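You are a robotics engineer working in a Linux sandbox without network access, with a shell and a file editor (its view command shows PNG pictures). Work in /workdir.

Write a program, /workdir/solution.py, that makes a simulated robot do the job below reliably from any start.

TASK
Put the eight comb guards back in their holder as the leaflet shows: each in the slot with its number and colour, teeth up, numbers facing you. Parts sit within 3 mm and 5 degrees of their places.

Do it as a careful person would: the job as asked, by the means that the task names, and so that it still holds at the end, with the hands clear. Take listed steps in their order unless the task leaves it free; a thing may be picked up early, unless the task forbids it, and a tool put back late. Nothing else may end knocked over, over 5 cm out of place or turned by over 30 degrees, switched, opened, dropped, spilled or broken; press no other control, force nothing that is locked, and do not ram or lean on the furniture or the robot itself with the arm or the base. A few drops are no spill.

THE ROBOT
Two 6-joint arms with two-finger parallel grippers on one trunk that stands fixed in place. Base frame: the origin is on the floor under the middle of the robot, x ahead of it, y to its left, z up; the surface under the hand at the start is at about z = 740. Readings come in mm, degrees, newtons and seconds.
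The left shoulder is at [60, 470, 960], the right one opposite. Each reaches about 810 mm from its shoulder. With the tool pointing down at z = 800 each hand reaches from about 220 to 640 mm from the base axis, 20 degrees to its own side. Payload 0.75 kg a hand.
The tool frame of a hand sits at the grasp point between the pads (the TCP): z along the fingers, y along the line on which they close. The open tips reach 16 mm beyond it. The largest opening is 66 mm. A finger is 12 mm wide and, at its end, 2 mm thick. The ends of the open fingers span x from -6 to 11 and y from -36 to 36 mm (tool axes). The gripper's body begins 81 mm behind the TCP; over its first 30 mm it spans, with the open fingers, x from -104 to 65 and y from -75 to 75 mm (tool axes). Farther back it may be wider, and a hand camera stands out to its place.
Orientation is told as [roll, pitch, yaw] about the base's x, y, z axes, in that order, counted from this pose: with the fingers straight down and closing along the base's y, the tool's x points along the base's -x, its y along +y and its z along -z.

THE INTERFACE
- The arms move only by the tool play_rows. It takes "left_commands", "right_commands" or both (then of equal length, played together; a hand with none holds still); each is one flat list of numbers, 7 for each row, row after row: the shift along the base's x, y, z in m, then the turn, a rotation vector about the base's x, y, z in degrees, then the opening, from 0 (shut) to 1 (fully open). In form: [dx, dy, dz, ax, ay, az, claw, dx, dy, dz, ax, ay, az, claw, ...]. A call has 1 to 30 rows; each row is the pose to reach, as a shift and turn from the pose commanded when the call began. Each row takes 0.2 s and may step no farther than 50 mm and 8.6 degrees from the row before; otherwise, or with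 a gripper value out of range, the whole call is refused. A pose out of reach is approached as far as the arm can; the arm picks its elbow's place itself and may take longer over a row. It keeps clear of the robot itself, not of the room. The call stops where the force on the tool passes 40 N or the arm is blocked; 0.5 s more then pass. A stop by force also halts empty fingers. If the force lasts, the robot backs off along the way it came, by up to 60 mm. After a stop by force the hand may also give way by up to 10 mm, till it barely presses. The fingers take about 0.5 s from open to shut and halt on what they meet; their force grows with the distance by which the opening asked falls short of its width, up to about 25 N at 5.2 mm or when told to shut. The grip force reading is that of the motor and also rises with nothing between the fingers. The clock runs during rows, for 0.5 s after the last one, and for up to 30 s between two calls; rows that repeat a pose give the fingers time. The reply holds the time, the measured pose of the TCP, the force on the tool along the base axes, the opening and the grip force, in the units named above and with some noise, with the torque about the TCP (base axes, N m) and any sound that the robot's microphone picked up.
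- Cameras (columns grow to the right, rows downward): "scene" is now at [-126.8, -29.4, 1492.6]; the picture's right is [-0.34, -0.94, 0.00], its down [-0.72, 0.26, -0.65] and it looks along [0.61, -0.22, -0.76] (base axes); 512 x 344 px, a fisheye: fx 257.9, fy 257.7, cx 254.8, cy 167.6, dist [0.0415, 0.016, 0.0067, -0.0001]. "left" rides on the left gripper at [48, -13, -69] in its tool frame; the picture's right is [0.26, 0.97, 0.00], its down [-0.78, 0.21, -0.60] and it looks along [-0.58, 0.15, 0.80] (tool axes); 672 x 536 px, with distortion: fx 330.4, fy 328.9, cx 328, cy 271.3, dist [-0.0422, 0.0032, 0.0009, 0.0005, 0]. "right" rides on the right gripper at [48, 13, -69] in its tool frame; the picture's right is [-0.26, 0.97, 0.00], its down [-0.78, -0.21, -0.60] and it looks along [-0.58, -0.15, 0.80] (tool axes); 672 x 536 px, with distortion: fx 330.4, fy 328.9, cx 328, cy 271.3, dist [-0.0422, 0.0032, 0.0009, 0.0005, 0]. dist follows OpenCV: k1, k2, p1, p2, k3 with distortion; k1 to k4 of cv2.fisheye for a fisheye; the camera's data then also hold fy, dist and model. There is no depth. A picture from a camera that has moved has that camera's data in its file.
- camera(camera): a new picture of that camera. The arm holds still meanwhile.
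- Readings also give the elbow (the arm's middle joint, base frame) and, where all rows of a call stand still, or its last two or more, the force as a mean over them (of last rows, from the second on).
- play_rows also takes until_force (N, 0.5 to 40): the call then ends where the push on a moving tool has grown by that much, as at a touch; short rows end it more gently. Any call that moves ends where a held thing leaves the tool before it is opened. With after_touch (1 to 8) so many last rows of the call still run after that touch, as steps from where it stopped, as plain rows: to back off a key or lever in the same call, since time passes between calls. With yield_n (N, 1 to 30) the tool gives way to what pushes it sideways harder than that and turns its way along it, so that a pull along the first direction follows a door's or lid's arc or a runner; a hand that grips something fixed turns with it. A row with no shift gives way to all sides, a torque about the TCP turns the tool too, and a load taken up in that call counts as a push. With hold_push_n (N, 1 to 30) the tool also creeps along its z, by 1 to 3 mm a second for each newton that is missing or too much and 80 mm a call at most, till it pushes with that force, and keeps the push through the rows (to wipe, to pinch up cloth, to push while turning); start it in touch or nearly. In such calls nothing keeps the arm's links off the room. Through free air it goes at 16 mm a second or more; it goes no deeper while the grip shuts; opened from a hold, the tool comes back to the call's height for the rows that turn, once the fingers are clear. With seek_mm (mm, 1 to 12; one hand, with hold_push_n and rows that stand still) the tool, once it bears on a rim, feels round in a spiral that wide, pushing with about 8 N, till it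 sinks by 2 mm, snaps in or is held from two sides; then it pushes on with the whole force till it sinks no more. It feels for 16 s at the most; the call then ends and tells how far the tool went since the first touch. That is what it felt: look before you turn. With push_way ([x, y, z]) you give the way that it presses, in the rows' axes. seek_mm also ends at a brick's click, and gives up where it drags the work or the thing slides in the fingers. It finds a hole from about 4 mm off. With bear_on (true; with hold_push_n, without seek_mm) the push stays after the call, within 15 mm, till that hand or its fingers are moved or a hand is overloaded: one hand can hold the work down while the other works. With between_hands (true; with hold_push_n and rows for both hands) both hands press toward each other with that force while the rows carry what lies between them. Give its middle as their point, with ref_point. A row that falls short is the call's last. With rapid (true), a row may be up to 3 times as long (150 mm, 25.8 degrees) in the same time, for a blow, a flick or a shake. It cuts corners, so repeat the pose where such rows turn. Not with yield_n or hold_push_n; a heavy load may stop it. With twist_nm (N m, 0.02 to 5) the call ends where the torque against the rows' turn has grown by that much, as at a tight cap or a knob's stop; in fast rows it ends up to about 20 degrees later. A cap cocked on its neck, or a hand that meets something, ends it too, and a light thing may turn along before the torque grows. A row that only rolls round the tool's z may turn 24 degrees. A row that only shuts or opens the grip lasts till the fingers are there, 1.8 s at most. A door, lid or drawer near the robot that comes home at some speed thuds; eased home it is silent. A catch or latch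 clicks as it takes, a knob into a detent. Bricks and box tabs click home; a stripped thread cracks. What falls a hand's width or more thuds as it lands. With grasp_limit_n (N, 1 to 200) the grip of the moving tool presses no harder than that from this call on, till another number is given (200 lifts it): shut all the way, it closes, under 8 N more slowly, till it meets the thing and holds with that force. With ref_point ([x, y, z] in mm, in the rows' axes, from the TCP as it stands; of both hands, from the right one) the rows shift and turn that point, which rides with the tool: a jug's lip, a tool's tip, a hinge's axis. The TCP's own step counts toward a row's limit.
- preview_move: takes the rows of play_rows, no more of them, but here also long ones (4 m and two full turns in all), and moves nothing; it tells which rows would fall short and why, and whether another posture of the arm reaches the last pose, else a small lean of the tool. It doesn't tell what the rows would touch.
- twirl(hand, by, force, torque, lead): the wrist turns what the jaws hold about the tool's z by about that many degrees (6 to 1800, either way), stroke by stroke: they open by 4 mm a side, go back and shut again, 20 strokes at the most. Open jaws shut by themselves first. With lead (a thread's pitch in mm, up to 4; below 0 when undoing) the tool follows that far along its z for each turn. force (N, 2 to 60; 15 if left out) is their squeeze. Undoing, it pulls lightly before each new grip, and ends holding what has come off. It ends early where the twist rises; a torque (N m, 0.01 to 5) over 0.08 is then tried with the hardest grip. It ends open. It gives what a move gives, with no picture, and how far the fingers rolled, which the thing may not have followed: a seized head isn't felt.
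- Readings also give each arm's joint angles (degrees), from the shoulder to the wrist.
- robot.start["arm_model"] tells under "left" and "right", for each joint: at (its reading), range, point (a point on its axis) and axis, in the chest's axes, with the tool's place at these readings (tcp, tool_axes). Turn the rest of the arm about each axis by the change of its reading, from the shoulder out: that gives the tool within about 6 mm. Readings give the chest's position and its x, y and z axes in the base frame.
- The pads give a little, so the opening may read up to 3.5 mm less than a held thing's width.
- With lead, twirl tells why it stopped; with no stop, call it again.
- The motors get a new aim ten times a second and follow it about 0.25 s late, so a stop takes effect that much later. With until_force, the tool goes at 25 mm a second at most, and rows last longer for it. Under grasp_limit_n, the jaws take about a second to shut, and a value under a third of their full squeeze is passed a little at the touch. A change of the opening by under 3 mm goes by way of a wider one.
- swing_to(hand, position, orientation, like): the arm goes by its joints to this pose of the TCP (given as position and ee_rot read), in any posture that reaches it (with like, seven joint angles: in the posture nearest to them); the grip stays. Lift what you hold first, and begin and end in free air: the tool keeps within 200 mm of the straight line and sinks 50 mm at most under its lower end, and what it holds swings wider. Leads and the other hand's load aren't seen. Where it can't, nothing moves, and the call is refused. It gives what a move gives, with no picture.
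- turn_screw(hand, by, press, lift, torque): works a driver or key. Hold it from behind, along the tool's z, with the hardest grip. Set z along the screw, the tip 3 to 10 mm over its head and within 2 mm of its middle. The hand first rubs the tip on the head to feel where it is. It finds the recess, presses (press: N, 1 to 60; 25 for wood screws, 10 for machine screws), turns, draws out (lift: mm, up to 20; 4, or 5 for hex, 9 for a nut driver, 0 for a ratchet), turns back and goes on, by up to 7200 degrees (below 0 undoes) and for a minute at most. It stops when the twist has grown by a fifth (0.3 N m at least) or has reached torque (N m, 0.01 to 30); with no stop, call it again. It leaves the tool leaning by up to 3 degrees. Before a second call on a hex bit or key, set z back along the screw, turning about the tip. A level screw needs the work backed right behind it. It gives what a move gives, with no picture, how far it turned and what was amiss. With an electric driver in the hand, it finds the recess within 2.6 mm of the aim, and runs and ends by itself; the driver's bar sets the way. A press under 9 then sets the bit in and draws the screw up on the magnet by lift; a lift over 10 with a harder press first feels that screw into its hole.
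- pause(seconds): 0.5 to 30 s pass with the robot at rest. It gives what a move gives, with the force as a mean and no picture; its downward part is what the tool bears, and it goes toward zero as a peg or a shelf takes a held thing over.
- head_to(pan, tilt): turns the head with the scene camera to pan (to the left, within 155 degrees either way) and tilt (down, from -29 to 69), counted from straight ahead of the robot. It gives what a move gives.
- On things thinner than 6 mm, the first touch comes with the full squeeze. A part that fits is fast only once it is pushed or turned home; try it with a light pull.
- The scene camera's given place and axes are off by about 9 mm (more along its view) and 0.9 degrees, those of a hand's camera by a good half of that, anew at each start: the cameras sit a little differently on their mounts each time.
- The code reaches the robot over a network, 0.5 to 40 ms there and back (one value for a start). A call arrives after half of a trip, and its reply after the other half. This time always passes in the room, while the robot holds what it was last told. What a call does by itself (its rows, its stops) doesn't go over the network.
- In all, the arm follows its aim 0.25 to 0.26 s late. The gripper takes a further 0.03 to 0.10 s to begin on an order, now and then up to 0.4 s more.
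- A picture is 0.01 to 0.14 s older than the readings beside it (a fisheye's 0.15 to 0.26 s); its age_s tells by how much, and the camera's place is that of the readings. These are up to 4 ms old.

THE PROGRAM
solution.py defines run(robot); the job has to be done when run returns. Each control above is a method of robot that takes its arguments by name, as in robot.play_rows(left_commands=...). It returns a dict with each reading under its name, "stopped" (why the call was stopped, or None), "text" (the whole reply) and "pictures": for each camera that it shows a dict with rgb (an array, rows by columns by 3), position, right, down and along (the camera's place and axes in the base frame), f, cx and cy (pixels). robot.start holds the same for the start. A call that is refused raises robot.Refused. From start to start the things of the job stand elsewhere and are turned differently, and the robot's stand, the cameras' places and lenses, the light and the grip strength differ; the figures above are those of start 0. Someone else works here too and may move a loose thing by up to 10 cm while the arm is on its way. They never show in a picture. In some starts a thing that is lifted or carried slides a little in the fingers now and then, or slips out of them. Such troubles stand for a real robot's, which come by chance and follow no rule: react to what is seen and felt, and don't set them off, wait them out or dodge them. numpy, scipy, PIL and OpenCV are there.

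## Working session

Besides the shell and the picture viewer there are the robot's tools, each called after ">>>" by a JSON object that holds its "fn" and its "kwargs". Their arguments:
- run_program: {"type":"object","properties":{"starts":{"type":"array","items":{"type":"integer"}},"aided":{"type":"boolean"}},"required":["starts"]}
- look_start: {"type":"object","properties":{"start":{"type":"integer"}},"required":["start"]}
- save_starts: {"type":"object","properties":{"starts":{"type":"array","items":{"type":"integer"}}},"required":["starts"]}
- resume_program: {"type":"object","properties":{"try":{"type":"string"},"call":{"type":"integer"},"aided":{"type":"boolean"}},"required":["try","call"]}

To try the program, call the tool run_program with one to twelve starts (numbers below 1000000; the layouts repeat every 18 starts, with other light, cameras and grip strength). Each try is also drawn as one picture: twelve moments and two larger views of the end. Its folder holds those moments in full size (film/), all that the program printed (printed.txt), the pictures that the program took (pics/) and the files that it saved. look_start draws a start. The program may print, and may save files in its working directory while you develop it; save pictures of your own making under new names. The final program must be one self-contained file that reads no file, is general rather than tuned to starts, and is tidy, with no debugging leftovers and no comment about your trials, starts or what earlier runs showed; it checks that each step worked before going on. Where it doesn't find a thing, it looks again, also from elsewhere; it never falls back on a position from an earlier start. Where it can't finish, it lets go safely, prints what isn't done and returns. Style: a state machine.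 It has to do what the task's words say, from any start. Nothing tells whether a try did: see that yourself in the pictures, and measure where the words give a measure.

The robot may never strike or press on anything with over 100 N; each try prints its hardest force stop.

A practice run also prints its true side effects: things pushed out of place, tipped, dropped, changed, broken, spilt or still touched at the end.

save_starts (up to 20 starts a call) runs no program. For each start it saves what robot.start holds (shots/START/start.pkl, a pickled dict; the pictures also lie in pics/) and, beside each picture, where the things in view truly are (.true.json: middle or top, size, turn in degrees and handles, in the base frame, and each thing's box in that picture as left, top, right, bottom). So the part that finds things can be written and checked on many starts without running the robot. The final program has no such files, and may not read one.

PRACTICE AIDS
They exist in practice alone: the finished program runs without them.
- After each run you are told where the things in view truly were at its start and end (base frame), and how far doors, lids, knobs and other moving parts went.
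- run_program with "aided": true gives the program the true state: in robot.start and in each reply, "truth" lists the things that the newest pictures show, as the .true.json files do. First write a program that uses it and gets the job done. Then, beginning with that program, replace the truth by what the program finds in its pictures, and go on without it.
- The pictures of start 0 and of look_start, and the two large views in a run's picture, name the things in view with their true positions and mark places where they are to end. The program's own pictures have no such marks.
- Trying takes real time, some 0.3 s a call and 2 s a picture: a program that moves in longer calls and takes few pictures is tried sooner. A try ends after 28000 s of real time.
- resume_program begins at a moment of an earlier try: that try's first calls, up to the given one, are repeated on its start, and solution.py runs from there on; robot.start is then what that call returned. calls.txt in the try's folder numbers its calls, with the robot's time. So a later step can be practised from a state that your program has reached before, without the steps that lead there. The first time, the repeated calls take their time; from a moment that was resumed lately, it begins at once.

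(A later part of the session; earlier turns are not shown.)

```bash
cd /workdir && cat src/h_job.py
```

```text
# ---------------------------------------------------------------- the job

MOST_MOVES = 9
SURE, LIKELY, FAINT = 0.6, 0.48, 0.3


class Job:
    """The state machine. Each state is a method that returns the next state, or None at the end."""

    def __init__(self, robot):
        self.robot = robot
        self.arms = [Arm(robot, name) for name in SIDES]
        self.chance = np.random.default_rng(0)
        self.room = self.planner = self.scene_camera = None
        self.move = self.waiting = self.holder_seen = None
        self.holding = False
        self.hints = {number: [] for number in LEAFLET_ORDER}
        self.marks = {}
        self.moves = dict.fromkeys(LEAFLET_ORDER, 0)
        self.searches = dict.fromkeys(LEAFLET_ORDER, 0)
        self.setbacks = self.inspections = 0

    def run(self):
        state = self.find_holder
        while state is not None:
            try:
                state = state()
            except (Setback, self.robot.Refused) as trouble:
                print(f"{state.__name__}: {trouble}")
                self.setbacks += 1
                state = None if self.setbacks > 50 else self.recover if self.setbacks < 40 else self.finish
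        undone = [NAMES[number] for number in LEAFLET_ORDER if self.room is None or number not in self.room.seated]
        print("Not in the holder: " + ", ".join(undone) if undone else "All eight guards are in the holder.")

    # ---- states

    def find_holder(self):
        for arm in self.arms:
            arm.swing(arm.rest)
            arm.parked = True
        for pan, tilt in ((0, 50), (-15, 50), (15, 50), (0, 40), (0, 60)):
            self.robot.head_to(pan=pan, tilt=tilt)
            picture = self.scene()
            (holder, holder_score), (leaflet, leaflet_score) = find_fixtures(picture)
            if min(holder_score, leaflet_score) > 0.8:
                self.room, self.scene_camera = Room(holder, leaflet, free_width(picture, holder)), picture.camera
                self.planner = Planner(self.room, self.arms)
                return self.calibrate
        print("The holder and its leaflet are not to be seen.")
        return None

    def calibrate(self):
        """Learn how each camera sits on its hand and how each arm's readings are off, by looking at the holder."""
        sightings = []
        for arm in self.arms:
            self.learn_mount(arm)
            for _ in range(3):
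                for joints in self.holder_views(arm):
                    self.travel(arm, joints)
                    fit = sight_holder(arm.look(), self.room.holder)
                    if fit.share > 0.45:
                        sightings.append((arm.side, arm.joints, inverse(arm.tool) @ fit.pose))
                sightings = self.learn_faults(sightings)
                if sum(side == arm.side for side, _, _ in sightings) >= 5:
                    break
            else:
                print(f"The {arm.name} hand can't make out the holder.")
                return self.finish
        return self.overview

    def overview(self):
        """With the arms out of the way, see whether the loose guards are still where they were."""
        self.park_all()
        picture = self.scene()
        for number in set(LEAFLET_ORDER) - self.room.seated:
            points = patches(picture, number, self.room)
            if number in self.room.guards:
                middle = middle_of(self.room.guards[number])
                mark = next((point for point in points if length(point - middle) < 55), np.zeros(3))
                if length(mark - self.marks.get(number, mark if mark.any() else middle)) > 12:
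                    self.forget(number)
                self.marks[number] = mark
            if number not in self.room.guards:
                self.hints[number] = points[:1] + self.hints[number] + points[1:3]
        return self.search if self.missing() else self.choose

    def search(self):
        """Look closely wherever a missing guard's colour was seen, and then all over the table."""
        right, left = self.room.sides
        sweep = [np.array([x, y, TABLE]) for y in np.linspace(left - 160, right + 160, 5) for x in (340, 600)]
        followed = []
        while self.missing():
            leads = [(number, point) for number in self.missing() for point in self.hints[number]
                     if not any(other == number and length(point - done) < 35 for other, done in followed)]
            if leads and len(followed) < 30:
                followed.append(min(leads, key=lambda lead: self.is_explained(lead[1])))
                self.examine(*followed[-1])
            elif sweep:
                self.notice(self.look_at(sweep.pop(), 290))
            else:
                for number in self.missing():
                    self.searches[number] += 1
                    self.hints[number] = []
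                return self.overview
        return self.choose

    def choose(self):
        """Plan the next move for the first guard, in the leaflet's order, that isn't in its slot."""
        for number in LEAFLET_ORDER:
            if number in self.room.loose and self.moves[number] < MOST_MOVES:
                self.move, self.waiting = self.planner.next_move(number)
                if self.move is not None and self.moves[self.move.number] < MOST_MOVES:
                    self.moves[self.move.number] += 1
                    return self.approach
                self.moves[number] += MOST_MOVES // 2 + 1
                self.forget(number)
                return self.overview
        return self.inspect

    def approach(self):
        """Bring the open hand near the guard, and see that the guard is still there."""
        number, arm, grasp = self.move.number, self.move.arm, self.move.grasp
        expected = self.room.guards[number]
        self.travel(arm, self.lookout(arm, expected @ grasp.hold))
        arm.set_opening(grasp.opening)
        place = self.sight_guard(arm.look(), number, expected)
        if max(unlike(place, expected)) > 9:
            return self.choose
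        arm.go(place @ grasp.hold @ shift(-HOVER * Z), place @ grasp.hold @ shift(-22 * Z))
        return self.grip

    def grip(self):
        number, arm, grasp = self.move.number, self.move.arm, self.move.grasp
        expected = arm.tool @ shift(22 * Z) @ inverse(grasp.hold)
        place = self.sight_guard(arm.look(), number, expected)
        if max(unlike(place, expected)) > 9:
            raise Setback(f"the {NAMES[number]} guard has moved")
        arm.go(place @ grasp.hold @ shift(-14 * Z), place @ grasp.hold, step=5)
        self.move.grasp = replace(grasp, hold=inverse(place) @ arm.tool)
        arm.set_opening(0, rows=3)
        if abs(arm.opening + 1 - grasp.width) > 6:
            self.forget(number)
            raise Setback(f"the fingers missed the {NAMES[number]} guard")
        self.holding = True
        self.marks.pop(number, None)
        arm.go(shift(LIFT * Z) @ arm.tool, step=5)
        self.check_hold()
        return self.carry

    def carry(self):
        self.move = move = self.planner.move_held(self.move, self.move.grasp, self.waiting)
        if move.cost >= NEVER:
            self.let_go()
            raise Setback(f"there is no place for the {NAMES[move.number]} guard as it is held")
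        tool = move.target @ move.grasp.hold
        tool = shift((RIM + 8) * Z) @ tool @ shift(-30 * Z) if move.to_slot else shift(LIFT * Z) @ tool
        self.travel(move.arm, move.arm.aim(tool))
        if self.check_hold()[1]:
            return self.carry
        return self.insert if move.to_slot else self.set_down

    def set_down(self):
        move, arm = self.move, self.move.arm
        arm.go(shift(6 * Z) @ move.target @ move.grasp.hold, step=5)
        if self.check_hold()[1]:
            arm.go(shift(LIFT * Z) @ arm.tool)
            return self.carry
        for depth in (2, 5):
            tool = shift(-depth * Z) @ move.target @ move.grasp.hold
            arm.go(tool, step=2)
            if arm.tool[2, 3] > tool[2, 3] + 1.5:
                break
        return self.release

    def insert(self):
        """Line the guard up over its slot by sight and lower it in; if it catches, lift it and line up again."""
        move, arm = self.move, self.move.arm
        self.holder_seen = self.room.holder
        for aside in (0, 0.6, -0.6, 1.2, -1.2):
            for _ in range(4):
                error, slid = self.hold_over_slot(RIM + 4, aside)
                if slid or (np.abs(error) < (1.2, 1.5, 0.9, 0.4, 0.8, 2.5)).all():
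                    break
            for height in () if slid else (RIM - 5, 0):
                error, slid = self.hold_over_slot(height, aside * (height > 0))
                if slid or abs(error[5]) > 2.6 or length(error[:3]) > 3.5:
                    break
            else:
                if not slid:
                    return self.release
            arm.go(shift(max(RIM + 6 - self.height_in_slot(), 0) * Z) @ arm.tool, step=4)
            if slid:
                arm.go(arm.tool @ shift(-30 * Z))
                return self.carry
        self.move.to_slot = False
        raise Setback(f"the {NAMES[move.number]} guard won't go into its slot")

    def release(self):
        """Let go, draw back and see how the guard stands."""
        move, arm = self.move, self.move.arm
        place = arm.tool @ inverse(move.grasp.hold)
        self.holding = False
        self.room.guards[move.number] = self.room.slot(move.number) if move.to_slot else settled(move.number, place)
        arm.set_opening(SNUG if move.to_slot else move.grasp.opening, rows=4)
        arm.go(shift(Z) @ arm.tool @ shift(-HOVER * Z), step=6)
        picture = arm.look()
        if move.to_slot:
            self.check_seat(picture, move.number)
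        else:
            self.sight_guard(picture, move.number, self.room.guards[move.number])
        return self.overview

    def recover(self):
        """Get the hands into free air after a setback, and go on from what is there."""
        if self.room is None:
            return self.find_holder
        for arm in self.arms:
            if not arm.parked:
                self.withdraw(arm)
        if self.holding:
            self.check_hold()
            return self.carry
        return self.overview if all(arm.faults.any() for arm in self.arms) else self.calibrate

    def inspect(self):
        """Look the filled holder over once more."""
        self.inspections += 1
        for side in SIDES.values():
            numbers = [number for number in self.room.seated if slot(number)[1, 3] * side > 0]
            if numbers:
                picture = self.look_at(carry(self.room.holder, np.array([(10, 60 * side, 55)]))[0], 200,
                                       facing=self.room.holder[:3, 0])
                for number in numbers:
                    self.check_seat(picture, number, glance=True)
        undone = [number for number in set(LEAFLET_ORDER) - self.room.seated
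                  if self.moves[number] < MOST_MOVES and self.searches[number] < 2]
        return self.overview if undone and self.inspections < 4 else self.finish

    def finish(self):
        if self.holding:
            self.let_go()
        self.park_all()

    # ---- moving

    def travel(self, arm, joints):
        for other in self.arms:
            if other is not arm:
                self.park(other)
        solids, without = hand_solids(arm.side, arm.opening), []
        carrying = self.holding and arm is self.move.arm
        if carrying:
            without = [self.move.number]
            solids += [Solid(carry(inverse(self.move.grasp.hold), part.corners)) for part in guard_solids(self.move.number)]
        stops = [arm.joints] + find_way(arm, joints, Bodies(solids), self.room.obstacles(without), keep_high=not carrying)
        arm.follow(np.concatenate([joint_steps(start, end) for start, end in zip(stops, stops[1:])]))

    def park(self, arm):
        if not arm.parked:
            arm.parked = True
            try:
                self.travel(arm, arm.rest)
            finally:
                arm.parked = False
            arm.swing(arm.rest)
            arm.parked = True

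    def park_all(self):
        for arm in self.arms:
            self.park(arm)

    def withdraw(self, arm):
        """Back the hand out of whatever it is near, lift it, and take up the robot's commanded pose again."""
        carrying = self.holding and arm is self.move.arm
        if carrying and arm.opening < self.move.grasp.width - 7:
            self.lose_hold()
        elif not carrying and arm.tool[2, 3] < TABLE + 110:
            arm.set_opening(max(arm.opening + 4, NARROW if self.move is None else self.move.grasp.opening), rows=2)
            arm.go(arm.tool @ shift(-25 * Z))
        arm.go(shift(np.clip(TABLE + (110 if self.holding else 140) - arm.tool[2, 3], 1, None) * Z) @ arm.tool)
        arm.swing(np.clip(arm.joints, *STOPS))

    def let_go(self):
        """Lower the held guard onto whatever is under it and open the hand."""
        move, arm = self.move, self.move.arm
        solids = hand_solids(arm.side, arm.opening)
        solids += [Solid(carry(inverse(move.grasp.hold), part.corners)) for part in guard_solids(move.number)]
        way = shift(np.outer(np.arange(0, 300, 2), -Z)) @ arm.tool
        arm.go(way[(Bodies(solids).clearance(way, self.room.obstacles([move.number])) < 1).argmax()], step=5)
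        self.lose_hold()
        arm.set_opening(move.grasp.opening, rows=4)
        self.withdraw(arm)

    def lookout(self, arm, tool):
        """Joint angles on the way to this grip from which the guard is in view, with the hand still high."""
        tools = np.array([shift(up * Z) @ tool @ shift(-back * Z) for up in (0, 20, 40, 60) for back in (HOVER, 75, 100)])
        hand, joints = hand_bodies(arm.side, WIDE), arm.aim(tools)
        good = ((leeway(joints) > 0) & (np.abs(joints - joints[0]).max(1) < 50) & (hand.clearance(tools, [GUARD_LAYER]) > 3)
                & (hand.clearance(tools, self.room.obstacles(), 12) >= 12))
        return joints[good.argmax()]

    def hold_over_slot(self, height, aside):
        """Bring the guard to this height over its seat; gives how far it is seen to be off, and whether it slid."""
        move, arm = self.move, self.move.arm
        seat = shift((aside, 0, height)) @ inverse(self.room.holder) @ move.target
        arm.go(self.holder_seen @ seat @ move.grasp.hold, step=4)
        picture, slid = self.check_hold()
        place = arm.tool @ inverse(move.grasp.hold)
        self.holder_seen = self.sight_holder_near(picture, {**self.room.guards, move.number: place})
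        return gap(self.holder_seen @ seat, place), slid

    def height_in_slot(self):
        return (self.move.arm.tool @ inverse(self.move.grasp.hold))[2, 3] - self.move.target[2, 3]

    # ---- looking

    def scene(self):
        self.robot.pause(seconds=0.5)
        picture = Picture(self.robot.camera(camera="scene")["pictures"]["scene"], self.scene_camera)
        picture.wood = np.median(np.r_[table_colours(picture), self.arms[0].woods[:1]], 0)
        return picture

    def learn_mount(self, arm):
        best = 0
        for x, y in ((330, 300), (300, 200), (380, 380)):
            self.travel(arm, joints_for(arm.side, pose(about(Y, 20) @ DOWN, (x, y * arm.side, 950))))
            shots = []
            for opening in (40, 66):
                arm.set_opening(opening)
                picture = arm.look()
                picture.clear[:] = 1
                shots.append((picture, arm.opening))
            mount, quality = calibrate_mount(arm.side, shots)
            if quality > best:
                arm.mount, best = mount, quality
            if best > 0.8:
                break

    def holder_views(self, arm):
        """Seven postures, as unlike as may be, from which the hand sees the holder."""
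        count = 2500
        heading, lean, roll, back = self.chance.uniform((0, 0, 0, 130), (360, 60, 360, 260), (count, 4)).T
        tools = pose(about(Z, heading) @ about(Y, -lean) @ about(Z, roll) @ DOWN, self.room.holder[:3, 3] + 20 * Z)
        tools = tools @ shift(-18 * X - np.outer(back, Z))
        joints = joints_for(arm.side, tools)
        able = (leeway(joints) > 8) & (joints[:, 2] > 36) & (np.abs(joints[:, 5]) < 130)
        joints = joints[able][hand_bodies(arm.side, 66).clearance(tools[able], self.room.obstacles() + [GUARD_LAYER]) > 38]
        if len(joints) < 7:
            raise Setback(f"the {arm.name} hand can't get near the holder")
        spread = joints * (4, 4, 3, 1, 2, 0.3)
        chosen = [length(spread - np.median(spread, 0)).argmin()]
        while len(chosen) < 7:
            chosen.append(length(spread[:, None] - spread[chosen]).min(1).argmax())
        return sorted(joints[chosen], key=lambda angles: angles[5])

    def learn_faults(self, sightings):
        """Bring the arms, the holder and the scene camera into agreement; gives the sightings that agree."""
        while len(sightings) >= 3:
            holder, faults, misses = solve_faults(self.room.holder, sightings)
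            if misses.max() < 6:
                change = holder @ inverse(self.room.holder)
                self.room.holder, self.room.leaflet = holder, change @ self.room.leaflet
                self.scene_camera = change @ self.scene_camera
                for arm in self.arms:
                    arm.faults = faults[arm.side]
                break
            del sightings[misses.argmax()]
        return sightings

    def look_at(self, point, distance, facing=None, avoid=()):
        """A hand's picture of this point, if possible along the facing direction and not from the avoided ones."""
        heading, lean, roll, scale = self.chance.uniform((0, 15, 0, 0.85), (360, 48, 360, 1.25), (1500, 4)).T
        cameras = pose(about(Z, heading) @ about(Y, -lean) @ about(Z, roll) @ DOWN, point) @ shift(np.outer(-distance * scale, Z))
        rays = cameras[:, :3, 2]
        cost = scale + sum(ramp(angle_between(rays, ray), 45, 0) for ray in avoid)
        if facing is not None:
            cost = cost + 2 * ramp(np.abs(rays @ facing), 0.55, 0)
        for solid, place in self.room.holder_parts() + [(LEAFLET_SOLID, self.room.leaflet)]:
            local = carry(inverse(place), np.r_[[point], cameras[:, :3, 3]])
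            cost = cost + 2 * solid.hides(local[0], local[1:], 0)
        views = []
        for arm in self.arms:
            tools = cameras @ inverse(arm.mount)
            joints = joints_for(arm.side, tools)
            able = np.flatnonzero((leeway(joints) > 6) & (joints[:, 2] > 36))
            able = able[hand_bodies(arm.side, 66).clearance(tools[able], self.room.obstacles() + [GUARD_LAYER], 20) >= 20]
            total = cost + np.abs(joints - arm.joints).max(1) / 150 + 0.4 * ramp(leeway(joints), 20, 5) + 0.2 * arm.parked
            views += [(total[index], arm, tools[index]) for index in able]
        if not views:
            return None
        _, arm, tool = min(views, key=lambda view: view[0])
        self.travel(arm, arm.aim(tool))
        if arm.opening < SNUG:
            arm.set_opening(66)
        return arm.look()

    def missing(self):
        order = sorted(LEAFLET_ORDER, key=lambda number: NAMES[number] == "white")
        return [number for number in order if number not in self.room.guards and self.searches[number] < 2]

    def forget(self, number):
        if number in self.room.guards:
            self.hints[number] = [middle_of(self.room.guards.pop(number))]
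        self.room.seated.discard(number)

    def is_explained(self, point):
        return any(length(point - middle_of(place)) < 45 for place in self.room.guards.values())

    def spotter(self, picture, number):
        return Spotter(picture, number, self.room.things(without=[number]))

    def accept(self, number, place):
        self.room.guards[number], self.hints[number] = settled(number, place), []

    def fits_at(self, picture, number, point):
        """The best fit of a guard near this point, and how much better it is than any that is turned otherwise."""
        spotter = self.spotter(picture, number)
        fits = spotter.search(point, rests(number)[:1])
        if fits[0].share < SURE + 0.05:
            fits = sorted(fits + spotter.search(point, rests(number)[1:]), key=lambda fit: -fit.share)
        best = fits[0]
        if not spotter.has_its_colour(best.pose) or best.seen < 150:
            best = replace(best, met=0)
        return best, best.share - max((fit.share for fit in fits if unlike(fit.pose, best.pose)[0] > 25), default=0)

    def notice(self, picture, but=None):
        """Take note of missing guards in a hand's picture: of those that are plain to see, and of hints."""
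        for number in self.missing() if picture is not None else ():
            points = patches(picture, number, self.room)[:2]
            self.hints[number] += [point for point in points if length(point - picture.camera[:3, 3]) < 480]
            for point in points if number != but else ():
                if (length(point - picture.camera[:3, 3]) < 270 and picture.shows(picture.project(point[None]), 60)[0]
                        and not self.is_explained(point)):
                    fit, lead = self.fits_at(picture, number, point)
                    if fit.share > SURE + 0.05 and lead > 0.12:
                        self.accept(number, fit.pose)
                        break

    def examine(self, number, point):
        """Look at this point from up to three sides till the guard's pose is plain."""
        rays, looks, facing = [], [], None
        for _ in range(3):
            picture = self.look_at(point, 185, facing, rays)
            if picture is None:
                break
            rays.append(picture.camera[:3, 2])
            self.notice(picture, but=number)
            near = [other for other in patches(picture, number, self.room) if length(other - point) < 70]
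            if not near and not looks:
                return
            if near and length(near[0] - self.room.slot(number)[:3, 3]) < 70 and self.check_seat(picture, number):
                return
            point = near[0] if near else point
            fit, lead = self.fits_at(picture, number, point)
            if fit.share > SURE and lead > 0.08:
                return self.accept(number, fit.pose)
            if fit.share < FAINT and self.is_explained(point) and len(looks) > 0:
                return
            looks.append((fit, picture, point))
            facing = fit.pose[:3, 0] if abs(fit.pose[2, 0]) < 0.5 else None
        looks.sort(key=lambda look: -look[0].share)
        fits = [look[0] for look in looks]
        for _, picture, point in looks[:2]:
            if max(fit.share for fit in fits) < SURE - 0.05:
                spotter = self.spotter(picture, number)
                fits += [fit for fit in spotter.search_anyhow(point)[:1] if fit.seen > 150 and spotter.has_its_colour(fit.pose)]
        best = max(fits, key=lambda fit: fit.share, default=None)
        if best is not None and best.share > LIKELY:
            self.accept(number, best.pose)

    def sight_guard(self, picture, number, expected):
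        """The pose of a guard that the hand is near; if it isn't there, that is a setback."""
        spotter = self.spotter(picture, number)
        level = any(angle_between(expected[2, :3], rest[2, :3]) < 4 for rest in rests(number))
        fit = spotter.track(expected, Z, (-16, -8, 0, 8, 16), level)
        if number < 3 and expected[2, 2] > 0.9:
            other = spotter.track(turned(fit.pose, Z, 180), Z, (0,), level, enough=0)
            fit = other if other.share > fit.share + 0.05 else fit
        if fit.share < FAINT or not spotter.has_its_colour(fit.pose):
            self.forget(number)
            self.notice(picture)
            raise Setback(f"the {NAMES[number]} guard isn't where it was")
        self.accept(number, fit.pose)
        return fit.pose

    def sight_holder_near(self, picture, guards):
        """The holder's pose as this picture shows it, which differs from the known one by the arm's error."""
        blockers = [(solid, place) for number, place in guards.items() for solid in guard_solids(number)]
        fit = fit_shape(picture, holder_shape(), self.room.holder, (7, 5, 3, 2, 2), (0.5, 1.5), blockers, level=True)
        return fit.pose if fit.share > FAINT else self.room.holder

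    def lose_hold(self):
        move = self.move
        self.room.guards[move.number] = move.arm.tool @ inverse(move.grasp.hold)
        self.forget(move.number)
        self.hints[move.number][0][2] = TABLE + 15
        self.holding = False

    def check_hold(self):
        """See how the guard sits in the fingers; gives the picture and whether it has slid."""
        move, arm = self.move, self.move.arm
        if arm.opening < move.grasp.width - 7:
            self.lose_hold()
            raise Setback(f"the {NAMES[move.number]} guard has slipped out")
        picture, expected = arm.look(), arm.tool @ inverse(move.grasp.hold)
        spotter = self.spotter(picture, move.number)
        fit = spotter.track(expected, arm.tool[:3, 1], (-40, -30, -20, -12, -6, 0, 6, 12, 20, 30, 40), enough=0.5)
        if fit.share < FAINT:
            return picture, False
        move.grasp = replace(move.grasp, hold=inverse(fit.pose) @ arm.tool)
        return picture, max(unlike(fit.pose, expected)) > 4

    def check_seat(self, picture, number, glance=False):
        """Whether the guard is seen to stand in its slot; at a glance, only a plain fault counts."""
        if picture is None:
            return True
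        seat = self.sight_holder_near(picture, {**self.room.guards, number: self.room.slot(number)}) @ slot(number)
        spotter = self.spotter(picture, number)
        fit = spotter.track(seat, seat[:3, 1], (-30, -20, -10, 0, 10, 20, 30), enough=LIKELY)
        degrees, mm = unlike(fit.pose, seat)
        coloured = spotter.has_its_colour(fit.pose)
        if (degrees < 4 and mm < 2.8 and fit.share > FAINT and coloured) or (glance and fit.share < SURE and coloured):
            self.room.guards[number] = self.room.slot(number)
            self.room.seated.add(number)
            return True
        self.forget(number)
        if fit.share > LIKELY and coloured:
            self.accept(number, fit.pose)
        return False


def run(robot):
    Job(robot).run()
```

```bash
cd /workdir && cat src/c_vision.py src/d_finding.py
```

```text
# ---------------------------------------------------------------- pictures

def ramp(values, zero, one):
    return np.clip((values - zero) / (one - zero), 0, 1)


def sample(image, pixels):
    """The image at any array of pixel positions."""
    flat = np.asarray(pixels, np.float32).reshape(-1, 2)
    rows = np.resize(flat, (len(flat) // 1024 + 1, 1024, 2)) if len(flat) else np.zeros((1, 1, 2), np.float32)
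    values = cv2.remap(image, rows, None, cv2.INTER_LINEAR, borderMode=cv2.BORDER_REPLICATE)
    return values.reshape(-1, *image.shape[2:])[:len(flat)].reshape(np.shape(pixels)[:-1] + image.shape[2:])


def fill(mask, pixels, value=1):
    """Fill the convex outline of these pixel positions."""
    outline = cv2.convexHull(np.round(np.clip(pixels, -3000, 3000) * 8).astype(np.int32))
    cv2.fillConvexPoly(mask, outline, value, cv2.LINE_8, 3)


class Picture:
    """A picture in linear light, with its lens and the best known pose of its camera."""

    def __init__(self, data, camera=None):
        self.light = cv2.GaussianBlur((np.asarray(data["rgb"], np.float32) / 255) ** 2.2, (0, 0), 0.5)
        self.size = np.array(self.light.shape[1::-1])
        self.focal = np.array([data["f"], data["fy"]])
        self.centre = np.array([data["cx"], data["cy"]])
        self.distortion = np.array(data["dist"], float)
        self.fisheye = data["model"] == "fisheye"
        axes = Rotation.from_matrix(np.c_[data["right"], data["down"], data["along"]]).as_matrix()
        self.camera = pose(axes, data["position"]) if camera is None else camera
        self.clear = np.ones(self.light.shape[:2], np.float32)
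        self.wood = None

    def project(self, points):
        """Pixel positions of points in the room."""
        local = (points - self.camera[:3, 3]) @ self.camera[:3, :3]
        flat = local[..., :2] / np.maximum(local[..., 2:], 1e-3)
        square, k = (flat ** 2).sum(-1, keepdims=True), self.distortion
        if self.fisheye:
            radius = np.sqrt(square) + 1e-9
            angle = np.arctan(radius)
            flat = flat / radius * angle * np.polyval([*k[::-1], 1], angle ** 2)
        else:
            square = np.minimum(square, 4)
            skew = 2 * flat * (np.clip(flat, -2, 2) @ k[[3, 2]])[..., None] + square * k[[3, 2]]
            flat = flat * np.polyval([k[4], k[1], k[0], 1], square) + skew
        return flat * self.focal + self.centre

    def rays(self, pixels):
        matrix = np.vstack([np.c_[np.diag(self.focal), self.centre], Z])
        undo = cv2.fisheye.undistortPoints if self.fisheye else cv2.undistortPoints
        flat = undo(np.asarray(pixels, float).reshape(-1, 1, 2), matrix, self.distortion).reshape(-1, 2)
        return unit(np.c_[flat, np.ones(len(flat))]) @ self.camera[:3, :3].T

    def place_of(self, pixels, height):
        """The points at this height that the pixels show."""
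        rays = self.rays(pixels)
        return self.camera[:3, 3] + rays * (height - self.camera[2, 3]) / np.minimum(rays[:, 2:], -1e-3)

    def shows(self, pixels, border=2):
        inside = ((pixels > border) & (pixels < self.size - 1 - border)).all(-1)
        return inside & (sample(self.clear, pixels) > 0.9)

    def blank_fingers(self, tool, opening):
        for tip, rear, outer in finger_edges(opening):
            along = np.linspace(-0.12, 2.3, 30)[:, None]
            points = np.r_[tip, rear[0] + along * (rear[1] - rear[0]), outer[0] + along * (outer[1] - outer[0])]
            fill(self.clear, self.project(carry(tool, points)), 0)
        self.clear = cv2.erode(self.clear, np.ones((5, 5), np.uint8))

    def normals(self, points, directions):
        """Pixel positions of edge points, and the directions across the edges."""
        pixels = self.project(points)
        along = unit(self.project(points + 0.05 * directions) - pixels)
        return pixels, along[:, ::-1] * (-1, 1)

    @cached_property
    def grain(self):
        """The direction of the edge at each pixel as a doubled angle, fading out where there is none."""
        shade = 255 * cv2.GaussianBlur(self.light + 0.004, (0, 0), 0.7) ** 0.45
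        dx, dy = (cv2.Sobel(shade, -1, *order, scale=1 / 8) for order in ((1, 0), (0, 1)))
        field = np.stack([(dx * dx - dy * dy).sum(2), 2 * (dx * dy).sum(2)], -1)
        return field * (self.clear / ((dx * dx + dy * dy).sum(2) + 40))[..., None]

    @cached_property
    def tint(self):
        """Each pixel's hue, how far its colour is from the table's, and how much brighter it is in blue."""
        relative = self.light / self.wood
        red, green, blue = np.moveaxis(np.log(relative + 0.01), -1, 0)
        return np.degrees(np.arctan2(blue - green, red - green)), np.hypot(red - green, blue - green), relative[..., 2]

    def colour(self, number):
        """One where the picture has this guard's colour, zero where it hasn't."""
        hue, strength, brightness = self.tint
        middle, spread, weakest = COLOURS[number]
        match = ramp(np.abs((hue - middle + 180) % 360 - 180), spread + 5, spread - 5) * ramp(strength, weakest, weakest + 0.25)
        if NAMES[number] == "white":
            match *= ramp(strength, 1.25, 1.05) * ramp(brightness, 1.2, 2.4)
        return (match * self.clear).astype(np.float32)

    def find_edges(self, pixels, across, reach):
        """For each pixel, the offset to the likeliest edge within reach, and that edge's contrast."""
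        steps = np.arange(-reach - 2.5, reach + 2.51, 0.5)
        lines = pixels[:, None] + steps[:, None] * across[:, None]
        aside = across[:, None, ::-1] * (1.5, -1.5)
        profile = sum(sample(self.light, lines + k * aside) for k in (-1, 0, 1)) / 3
        slope = length(profile[:, 3:] - profile[:, :-3])
        level = (profile[:, :-7] + profile[:, 7:]).mean(2) / 2
        steps = steps[2:-5] + 0.75
        before, here, after = slope[:, 1:-3], slope[:, 2:-2], slope[:, 3:-1]
        contrast = 116 * here / (level + 0.004) ** 0.55 * ((here >= before) & (here > after))
        best = np.arange(len(pixels)), (contrast * np.exp(-0.5 * (steps / (0.6 * reach)) ** 2)).argmax(1)
        fine = 0.25 * (before - after)[best] / np.minimum((before - 2 * here + after)[best], -1e-9)
        offsets = steps[best[1]] + np.clip(fine, -0.5, 0.5)
        return offsets, contrast[best] * self.shows(pixels + offsets[:, None] * across)


# ---------------------------------------------------------------- fitting shapes

@dataclass
class Fit:
    """A shape's pose, what the picture tells about it, and how many of its edge points were seen and met."""
    pose: np.ndarray
    information: np.ndarray
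    seen: float
    met: float

    @property
    def share(self):
        return self.met / max(self.seen, 1e-6)


def visible_edges(picture, shape, place, blockers, everywhere=False):
    """Edge points, their directions (both in the shape's frame) and weights; blockers are (solid, pose)."""
    eye = picture.camera[:3, 3]
    seen = shape.seen_from(carry(inverse(place), eye[None])[0])
    points = carry(place, shape.edges[seen, 0])
    keep = (points - eye) @ picture.camera[:3, 2] > 0.45 * length(points - eye)
    keep &= everywhere | picture.shows(picture.project(points))
    for solid, frame in blockers:
        local = carry(inverse(frame), np.r_[[eye], points])
        keep &= ~solid.hides(local[0], local[1:], 0.8)
    return shape.edges[seen[keep], 0], shape.edges[seen[keep], 1], shape.weights[seen[keep]]


def slide_shape(picture, shape, place, reach, blockers=(), colour=None):
    """Slide the shape over the picture by up to reach pixels; gives the best score and its pose.

    colour is a map that is one where the picture has the shape's colour and zero elsewhere.
    """
    points, directions, weights = visible_edges(picture, shape, place, blockers, everywhere=True)
    pixels, across = picture.normals(carry(place, points), directions @ place[:3, :3].T)
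    inside = (np.abs(pixels - picture.size / 2) < picture.size / 2 + reach).all(1)
    if inside.sum() < 12:
        return -np.inf, place
    pixels, across, weights = pixels[inside], across[inside], weights[inside]
    band = 2 + int(np.ptp(pixels, axis=0).mean() / 16)
    corner = np.floor(pixels.min(0)).astype(int) - band - 1
    width, height = np.ceil(pixels.max(0)).astype(int) + band + 2 - corner
    stencil = np.zeros((height, width, 3), np.float32)
    columns, rows = np.round(pixels - corner).astype(int).T
    doubled = np.c_[across[:, 0] ** 2 - across[:, 1] ** 2, 2 * across.prod(1), np.zeros(len(across))]
    np.add.at(stencil, (rows, columns), doubled * (weights / weights.sum())[:, None])
    if colour is None:
        colour = np.zeros_like(picture.clear)
    else:
        outline = np.zeros((height, width), np.float32)
        for solid in shape.solids:
            fill(outline, picture.project(carry(place, solid.corners)) - corner)
        ring = cv2.dilate(outline, np.ones((2 * band + 1, 2 * band + 1), np.uint8)) - outline
        stencil[..., 2] = outline / max(outline.sum(), 1) - 0.7 * ring / max(ring.sum(), 1)
    cut, size = np.c_[np.eye(2), reach - corner], (int(width + 2 * reach), int(height + 2 * reach))
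    window = np.dstack([cv2.warpAffine(layer, cut, size) for layer in (picture.grain, colour)])
    _, score, _, best = cv2.minMaxLoc(cv2.matchTemplate(window, stencil, cv2.TM_CCORR))
    old, new = picture.rays(pixels.mean(0) + [(0, 0), np.subtract(best, reach)])
    eye = picture.camera[:3, 3]
    return score, shift(eye) @ pose(about(unit(np.cross(old, new)), angle_between(old, new))) @ shift(-eye) @ place


def fit_shape(picture, shape, place, reaches, doubt, blockers=(), level=False):
    """Pull the shape onto the picture's edges.

    doubt is how many degrees and mm the given place may be off; a level shape turns only about the vertical.
    """
    prior, first = np.diag(1 / np.repeat(doubt, 3) ** 2.0), place
    prior[:3, :3] += level * 30 * (np.eye(3) - np.outer(place[2, :3], place[2, :3]))
    for reach in reaches:
        points, directions, weights = visible_edges(picture, shape, place, blockers)
        if len(points) < 12:
            return Fit(first, np.zeros((6, 6)), 0, 0)
        pixels, across = picture.normals(carry(place, points), directions @ place[:3, :3].T)
        offsets, contrast = picture.find_edges(pixels, across, reach)
        found = pixels + offsets[:, None] * across
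        trust = weights * np.clip((contrast - 3) / 15, 0, 1)
        for _ in range(3):
            room = carry(place, points)
            pixels = picture.project(room)
            misses = ((found - pixels) * across).sum(1)
            slopes = ((picture.project(room + 0.01 * place.T[:3, None, :3]) - pixels) * across).sum(2).T * 100
            slopes = np.c_[np.radians(np.cross(points, slopes)), slopes]
            pull = trust / (1 + (misses / (0.2 * reach)) ** 2) / (0.5 * reach) ** 2
            information = slopes.T @ (slopes * pull[:, None])
            step = np.linalg.solve(information + prior, slopes.T @ (pull * misses) - prior @ gap(first, place))
            place = place @ nudge(step)
    return Fit(place, information, weights.sum(), (trust * np.exp(-0.5 * (misses / 0.5) ** 2)).sum())


def calibrate_mount(side, shots):
    """A hand camera's true pose in the tool frame, from (picture, opening) pairs that show the fingers."""
    doubt = np.array([0.6, 0.6, 0.6, 5, 5, 7])
    parts = [np.linspace(0.1, 0.9, 8), np.linspace(0, 1, 25), np.linspace(0, 1, 25)] * 2
    models = []
    for _, opening in shots:
        lines = finger_edges(opening).reshape(6, 2, 3)
        models.append((np.concatenate([a + np.outer(part, b - a) for (a, b), part in zip(lines, parts)]),
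                       np.concatenate([np.tile(unit(b - a), (len(part), 1)) for (a, b), part in zip(lines, parts)])))

    def mount(step):
        for picture, _ in shots:
            picture.camera = inverse(nudge(step) @ inverse(nominal_mount(side)))
        return shots[0][0].camera

    def misses(step):
        mount(step)
        return np.concatenate([((found - picture.project(points)) * across).sum(1) for picture, points, found, across, _ in edges])

    step = np.zeros(6)
    for reach in (40, 25, 15, 8, 4, 2):
        mount(step)
        edges = []
        for (picture, _), (points, directions) in zip(shots, models):
            pixels, across = picture.normals(points, directions)
            offsets, contrast = picture.find_edges(pixels, across, reach)
            edges.append((picture, points, pixels + offsets[:, None] * across, across, np.clip((contrast - 8) / 20, 0, 1)))
        trust = np.concatenate([edge[4] for edge in edges])
        step = least_squares(lambda x: np.r_[misses(x) * trust, x / doubt * reach / 2], step,
                             loss="cauchy", f_scale=reach / 4).x
    return mount(step), np.mean((np.abs(misses(step)) < 0.7) & (trust > 0))


# ---------------------------------------------------------------- finding things

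def table_colours(picture):
    """Colours of the table top in this picture."""
    grid = np.stack(np.meshgrid(np.arange(220, 660, 15), np.arange(-520, 520, 15), [TABLE]), -1).reshape(-1, 3)
    ahead = angle_between(grid - picture.camera[:3, 3], picture.camera[:3, 2]) < 60
    pixels = picture.project(grid[ahead])
    colours = sample(picture.light, pixels[picture.shows(pixels)])
    return colours[colours[:, 0] > 1.5 * colours[:, 2]]


def lay_flat(picture, place, height):
    """The pose on the table that looks most like this one, judged at this height over its underside."""
    x, y, _ = picture.place_of(picture.project(carry(place, height * Z[None])), TABLE + height)[0]
    return on_table(x, y, np.degrees(np.arctan2(place[1, 0], place[0, 0])))


def find_fixture(picture, shape, colour, height):
    """The pose of the holder or the leaflet in the scene picture, and the score of the match."""
    tries = [slide_shape(picture, shape, on_table(x, y, 0), 22, colour=colour)
             for x in range(400, 800, 110) for y in range(-330, 331, 110)]
    for yaws in (np.arange(-30, 31, 5), np.arange(-3, 4)):
        score, place = max(tries, key=lambda found: found[0])
        place = lay_flat(picture, place, height)
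        tries = [slide_shape(picture, shape, place @ pose(about(Z, yaw)), 6, colour=colour) for yaw in yaws]
    score, place = max(tries, key=lambda found: found[0])
    return lay_flat(picture, place, height), score


def find_fixtures(picture):
    red, _, blue = np.moveaxis(picture.light / picture.wood, -1, 0)
    dark, paper = ramp(red, 0.4, 0.2), ramp(blue, 1.3, 1.7) * ramp(red, 0.4, 0.6)
    return find_fixture(picture, holder_shape(), dark, 25), find_fixture(picture, leaflet_shape(), paper, 0)


def sight_holder(picture, expected):
    """The holder in a hand's picture, where it may be some centimetres and degrees from the expected pose."""
    dark = ramp(picture.light[..., 0] / picture.wood[0], 0.4, 0.2) * picture.clear
    shape, ray = holder_shape(), unit(expected[:3, 3] - picture.camera[:3, 3])
    tries = [slide_shape(picture, shape, shift(farther * ray) @ expected @ pose(about(Z, yaw)), 110, colour=dark)
             for farther in (-40, -20, 0, 20, 40) for yaw in (-5, 0, 5)]
    fits = []
    for _, place in sorted(tries, key=lambda found: -found[0])[:3]:
        place = fit_shape(picture, shape, place, (24, 16, 10, 6), (6, 30)).pose
        place = slide_shape(picture, shape, place, 15, colour=dark)[1]
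        fits.append(fit_shape(picture, shape, place, (8, 6, 4, 3, 2, 2), (4, 15)))
        if fits[-1].share > 0.65:
            break
    return max(fits, key=lambda fit: fit.share)



def middle_of(guard):
    return carry(guard, MIDDLE[None])[..., 0, :]


def free_width(picture, holder):
    """The y at which the bare table top ends to the right of the holder and to its left."""
    _, strength, brightness = picture.tint
    bare = ((strength < 0.27) & (brightness > 0.25)).astype(np.float32)
    ends = []
    for side in (-1, 1):
        ys = holder[1, 3] + side * np.arange(300, 900, 10)
        grid = np.stack(np.meshgrid(np.arange(300, 701, 10), ys, [TABLE]), -1)[:, :, 0]
        taken = sample(bare, picture.project(grid)).mean(1) < 0.8
        closed = np.flatnonzero(np.convolve(np.r_[taken, np.ones(12)], np.ones(12), "valid") == 12)
        ends.append(ys[min(closed[0], len(ys) - 1)] - 40 * side)
    return tuple(ends)


def blank_out(image, picture, solid, place):
    corners = carry(place, solid.corners)
    points = (corners + np.linspace(0, 1, 12)[:, None, None, None] * (corners[:, None] - corners)).reshape(-1, 3)
    points = points[angle_between(points - picture.camera[:3, 3], picture.camera[:3, 2]) < 62]
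    if len(points):
        fill(image, picture.project(points), 0)


def patches(picture, number, room):
    """Points over the table that have this guard's colour, the largest patch first."""
    colour, height = picture.colour(number), 30
    for other in range(8):
        blank_out(colour, picture, LABEL, room.holder @ slot(other))
    if NAMES[number] == "white":
        blank_out(colour, picture, leaflet_shape().solids[0], room.leaflet @ shift(-5 * X))
        height = 50
    gaps = np.ones((3, 3) if picture.fisheye else (9, 9), np.uint8)
    _, _, stats, centres = cv2.connectedComponentsWithStats(cv2.morphologyEx(np.uint8(colour > 0.4), cv2.MORPH_CLOSE, gaps))
    found = []
    for pixels, centre in zip(stats[1:, cv2.CC_STAT_AREA], centres[1:]):
        point = picture.place_of(centre, TABLE + height)[0]
        area = pixels * (length(point - picture.camera[:3, 3]) / picture.focal[0]) ** 2
        if pixels > 6 and 100 < area < 6000 and room.has_room_at(point):
            found.append((area, point))
    return [point for _, point in sorted(found, key=lambda patch: -patch[0])]


def at_height(picture, place, height):
    """The same guard moved toward the camera or away from it till its middle is at this height."""
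    middle = middle_of(place)
    return shift(picture.place_of(picture.project(middle), height)[0] - middle) @ place


def turned(place, axis, angles, centre=None):
    """A guard turned about an axis of the room, through its middle unless a centre is given."""
    centre = middle_of(place) if centre is None else centre
    return shift(centre) @ pose(about(axis, angles)) @ shift(-centre) @ place


def unlike(first, second):
    """How many degrees and mm two poses of a guard are apart."""
    return length(gap(first, second)[:3]), length(middle_of(first) - middle_of(second))


def settled(number, place):
    """The pose of rest on the table that this one stands for, or this one if it is far from any."""
    for rest in rests(number):
        upright = (place @ inverse(rest))[:3, :3]
        resting = on_table(*middle_of(place)[:2], np.degrees(np.arctan2(upright[1, 0], upright[0, 0]))) @ rest
        if max(unlike(place, resting)) < 8:
            return resting
    return place


class Spotter:
    """Finds the pose of one guard in one picture, behind the blockers."""

    def __init__(self, picture, number, blockers):
        self.picture, self.number, self.blockers = picture, number, blockers
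        self.shape, self.eye = guard_shape(number), picture.camera[:3, 3]
        self.colour = picture.colour(number) * (0.4 if NAMES[number] == "white" else 1)

    def pixels(self, place, mm):
        return int(mm * self.picture.focal[0] / length(middle_of(place) - self.eye)) + 2

    def slide(self, places, mm, count):
        """The best of these poses, each slid across the view by up to so many mm."""
        tries = []
        for place in places:
            score, moved = slide_shape(self.picture, self.shape, place, self.pixels(place, mm), self.blockers, self.colour)
            tries.append((score, shift(middle_of(moved) - middle_of(place)) @ place))
        return [place for _, place in sorted(tries, key=lambda found: -found[0])[:count]]

    def fit(self, places, level):
        """Fits from these poses, the best first."""
        fits = [fit_shape(self.picture, self.shape, place, (self.pixels(place, 2), self.pixels(place, 1.2), 3, 2, 2),
                          (4, 4), self.blockers, level) for place in places]
        return sorted(fits, key=lambda fit: -fit.share)

    def deeper(self, place, depths):
        return shift(np.outer(depths, unit(middle_of(place) - self.eye))) @ place

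    def track(self, expected, axis, angles, level=False, enough=0.55):
        """The guard near where it is expected, where it may have turned about this axis by these angles."""
        best = self.fit([expected] + self.slide([expected], 10, 1), level)[0]
        if best.share < enough:
            places = [place for one in turned(expected, axis, np.array(angles)) for place in self.deeper(one, (-12, -6, 0, 6, 12))]
            best = max([best] + self.fit(self.slide(places, 22, 5), level), key=lambda fit: fit.share)
        return best

    def search(self, point, ways):
        """Fits of the guard near this point, resting on the table in one of these ways."""
        def lower(places):
            return [at_height(self.picture, place, TABLE + middle_of(rest)[2]) for place in places]

        fits = []
        for rest in ways:
            places = lower(turned(shift(point - middle_of(rest)) @ rest, Z, np.arange(0, 360, 10)))
            for place in lower(self.slide(places, 28, 6)):
                fits += self.fit(lower(self.slide(turned(place, Z, np.array([-4, 0, 4])), 6, 1)), level=True)
        return sorted(fits, key=lambda fit: -fit.share)

    def search_anyhow(self, point):
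        """Fits of the guard near this point, however it lies or leans."""
        chance = np.random.default_rng(0)
        places = pose(Rotation.from_quat(chance.normal(size=(1200, 4))).as_matrix(), point) @ shift(-MIDDLE)
        places = self.slide([at_height(self.picture, place, TABLE + chance.uniform(12, 62)) for place in places], 22, 14)
        for spread in (9, 5, 3):
            places = [self.slide([place] + [turned(one, unit(chance.normal(size=3)), spread * chance.normal(1.2, 0.6))
                                            for one in self.deeper(place, chance.normal(0, spread, 16))], 6, 1)[0]
                      for place in places]
        return self.fit(places, level=False)

    def has_its_colour(self, place):
        """Whether the guard's own colour is the main one within its outline."""
        outline = np.zeros_like(self.colour)
        fill(outline, self.picture.project(carry(place, guard_hull(self.number).corners)))
        amounts = [(self.picture.colour(other) * outline).sum() * (0.4 if name == "white" else 1) for other, name in enumerate(NAMES)]
        return amounts[self.number] > max(0.6 * max(amounts), 0.015 * outline.sum())
```

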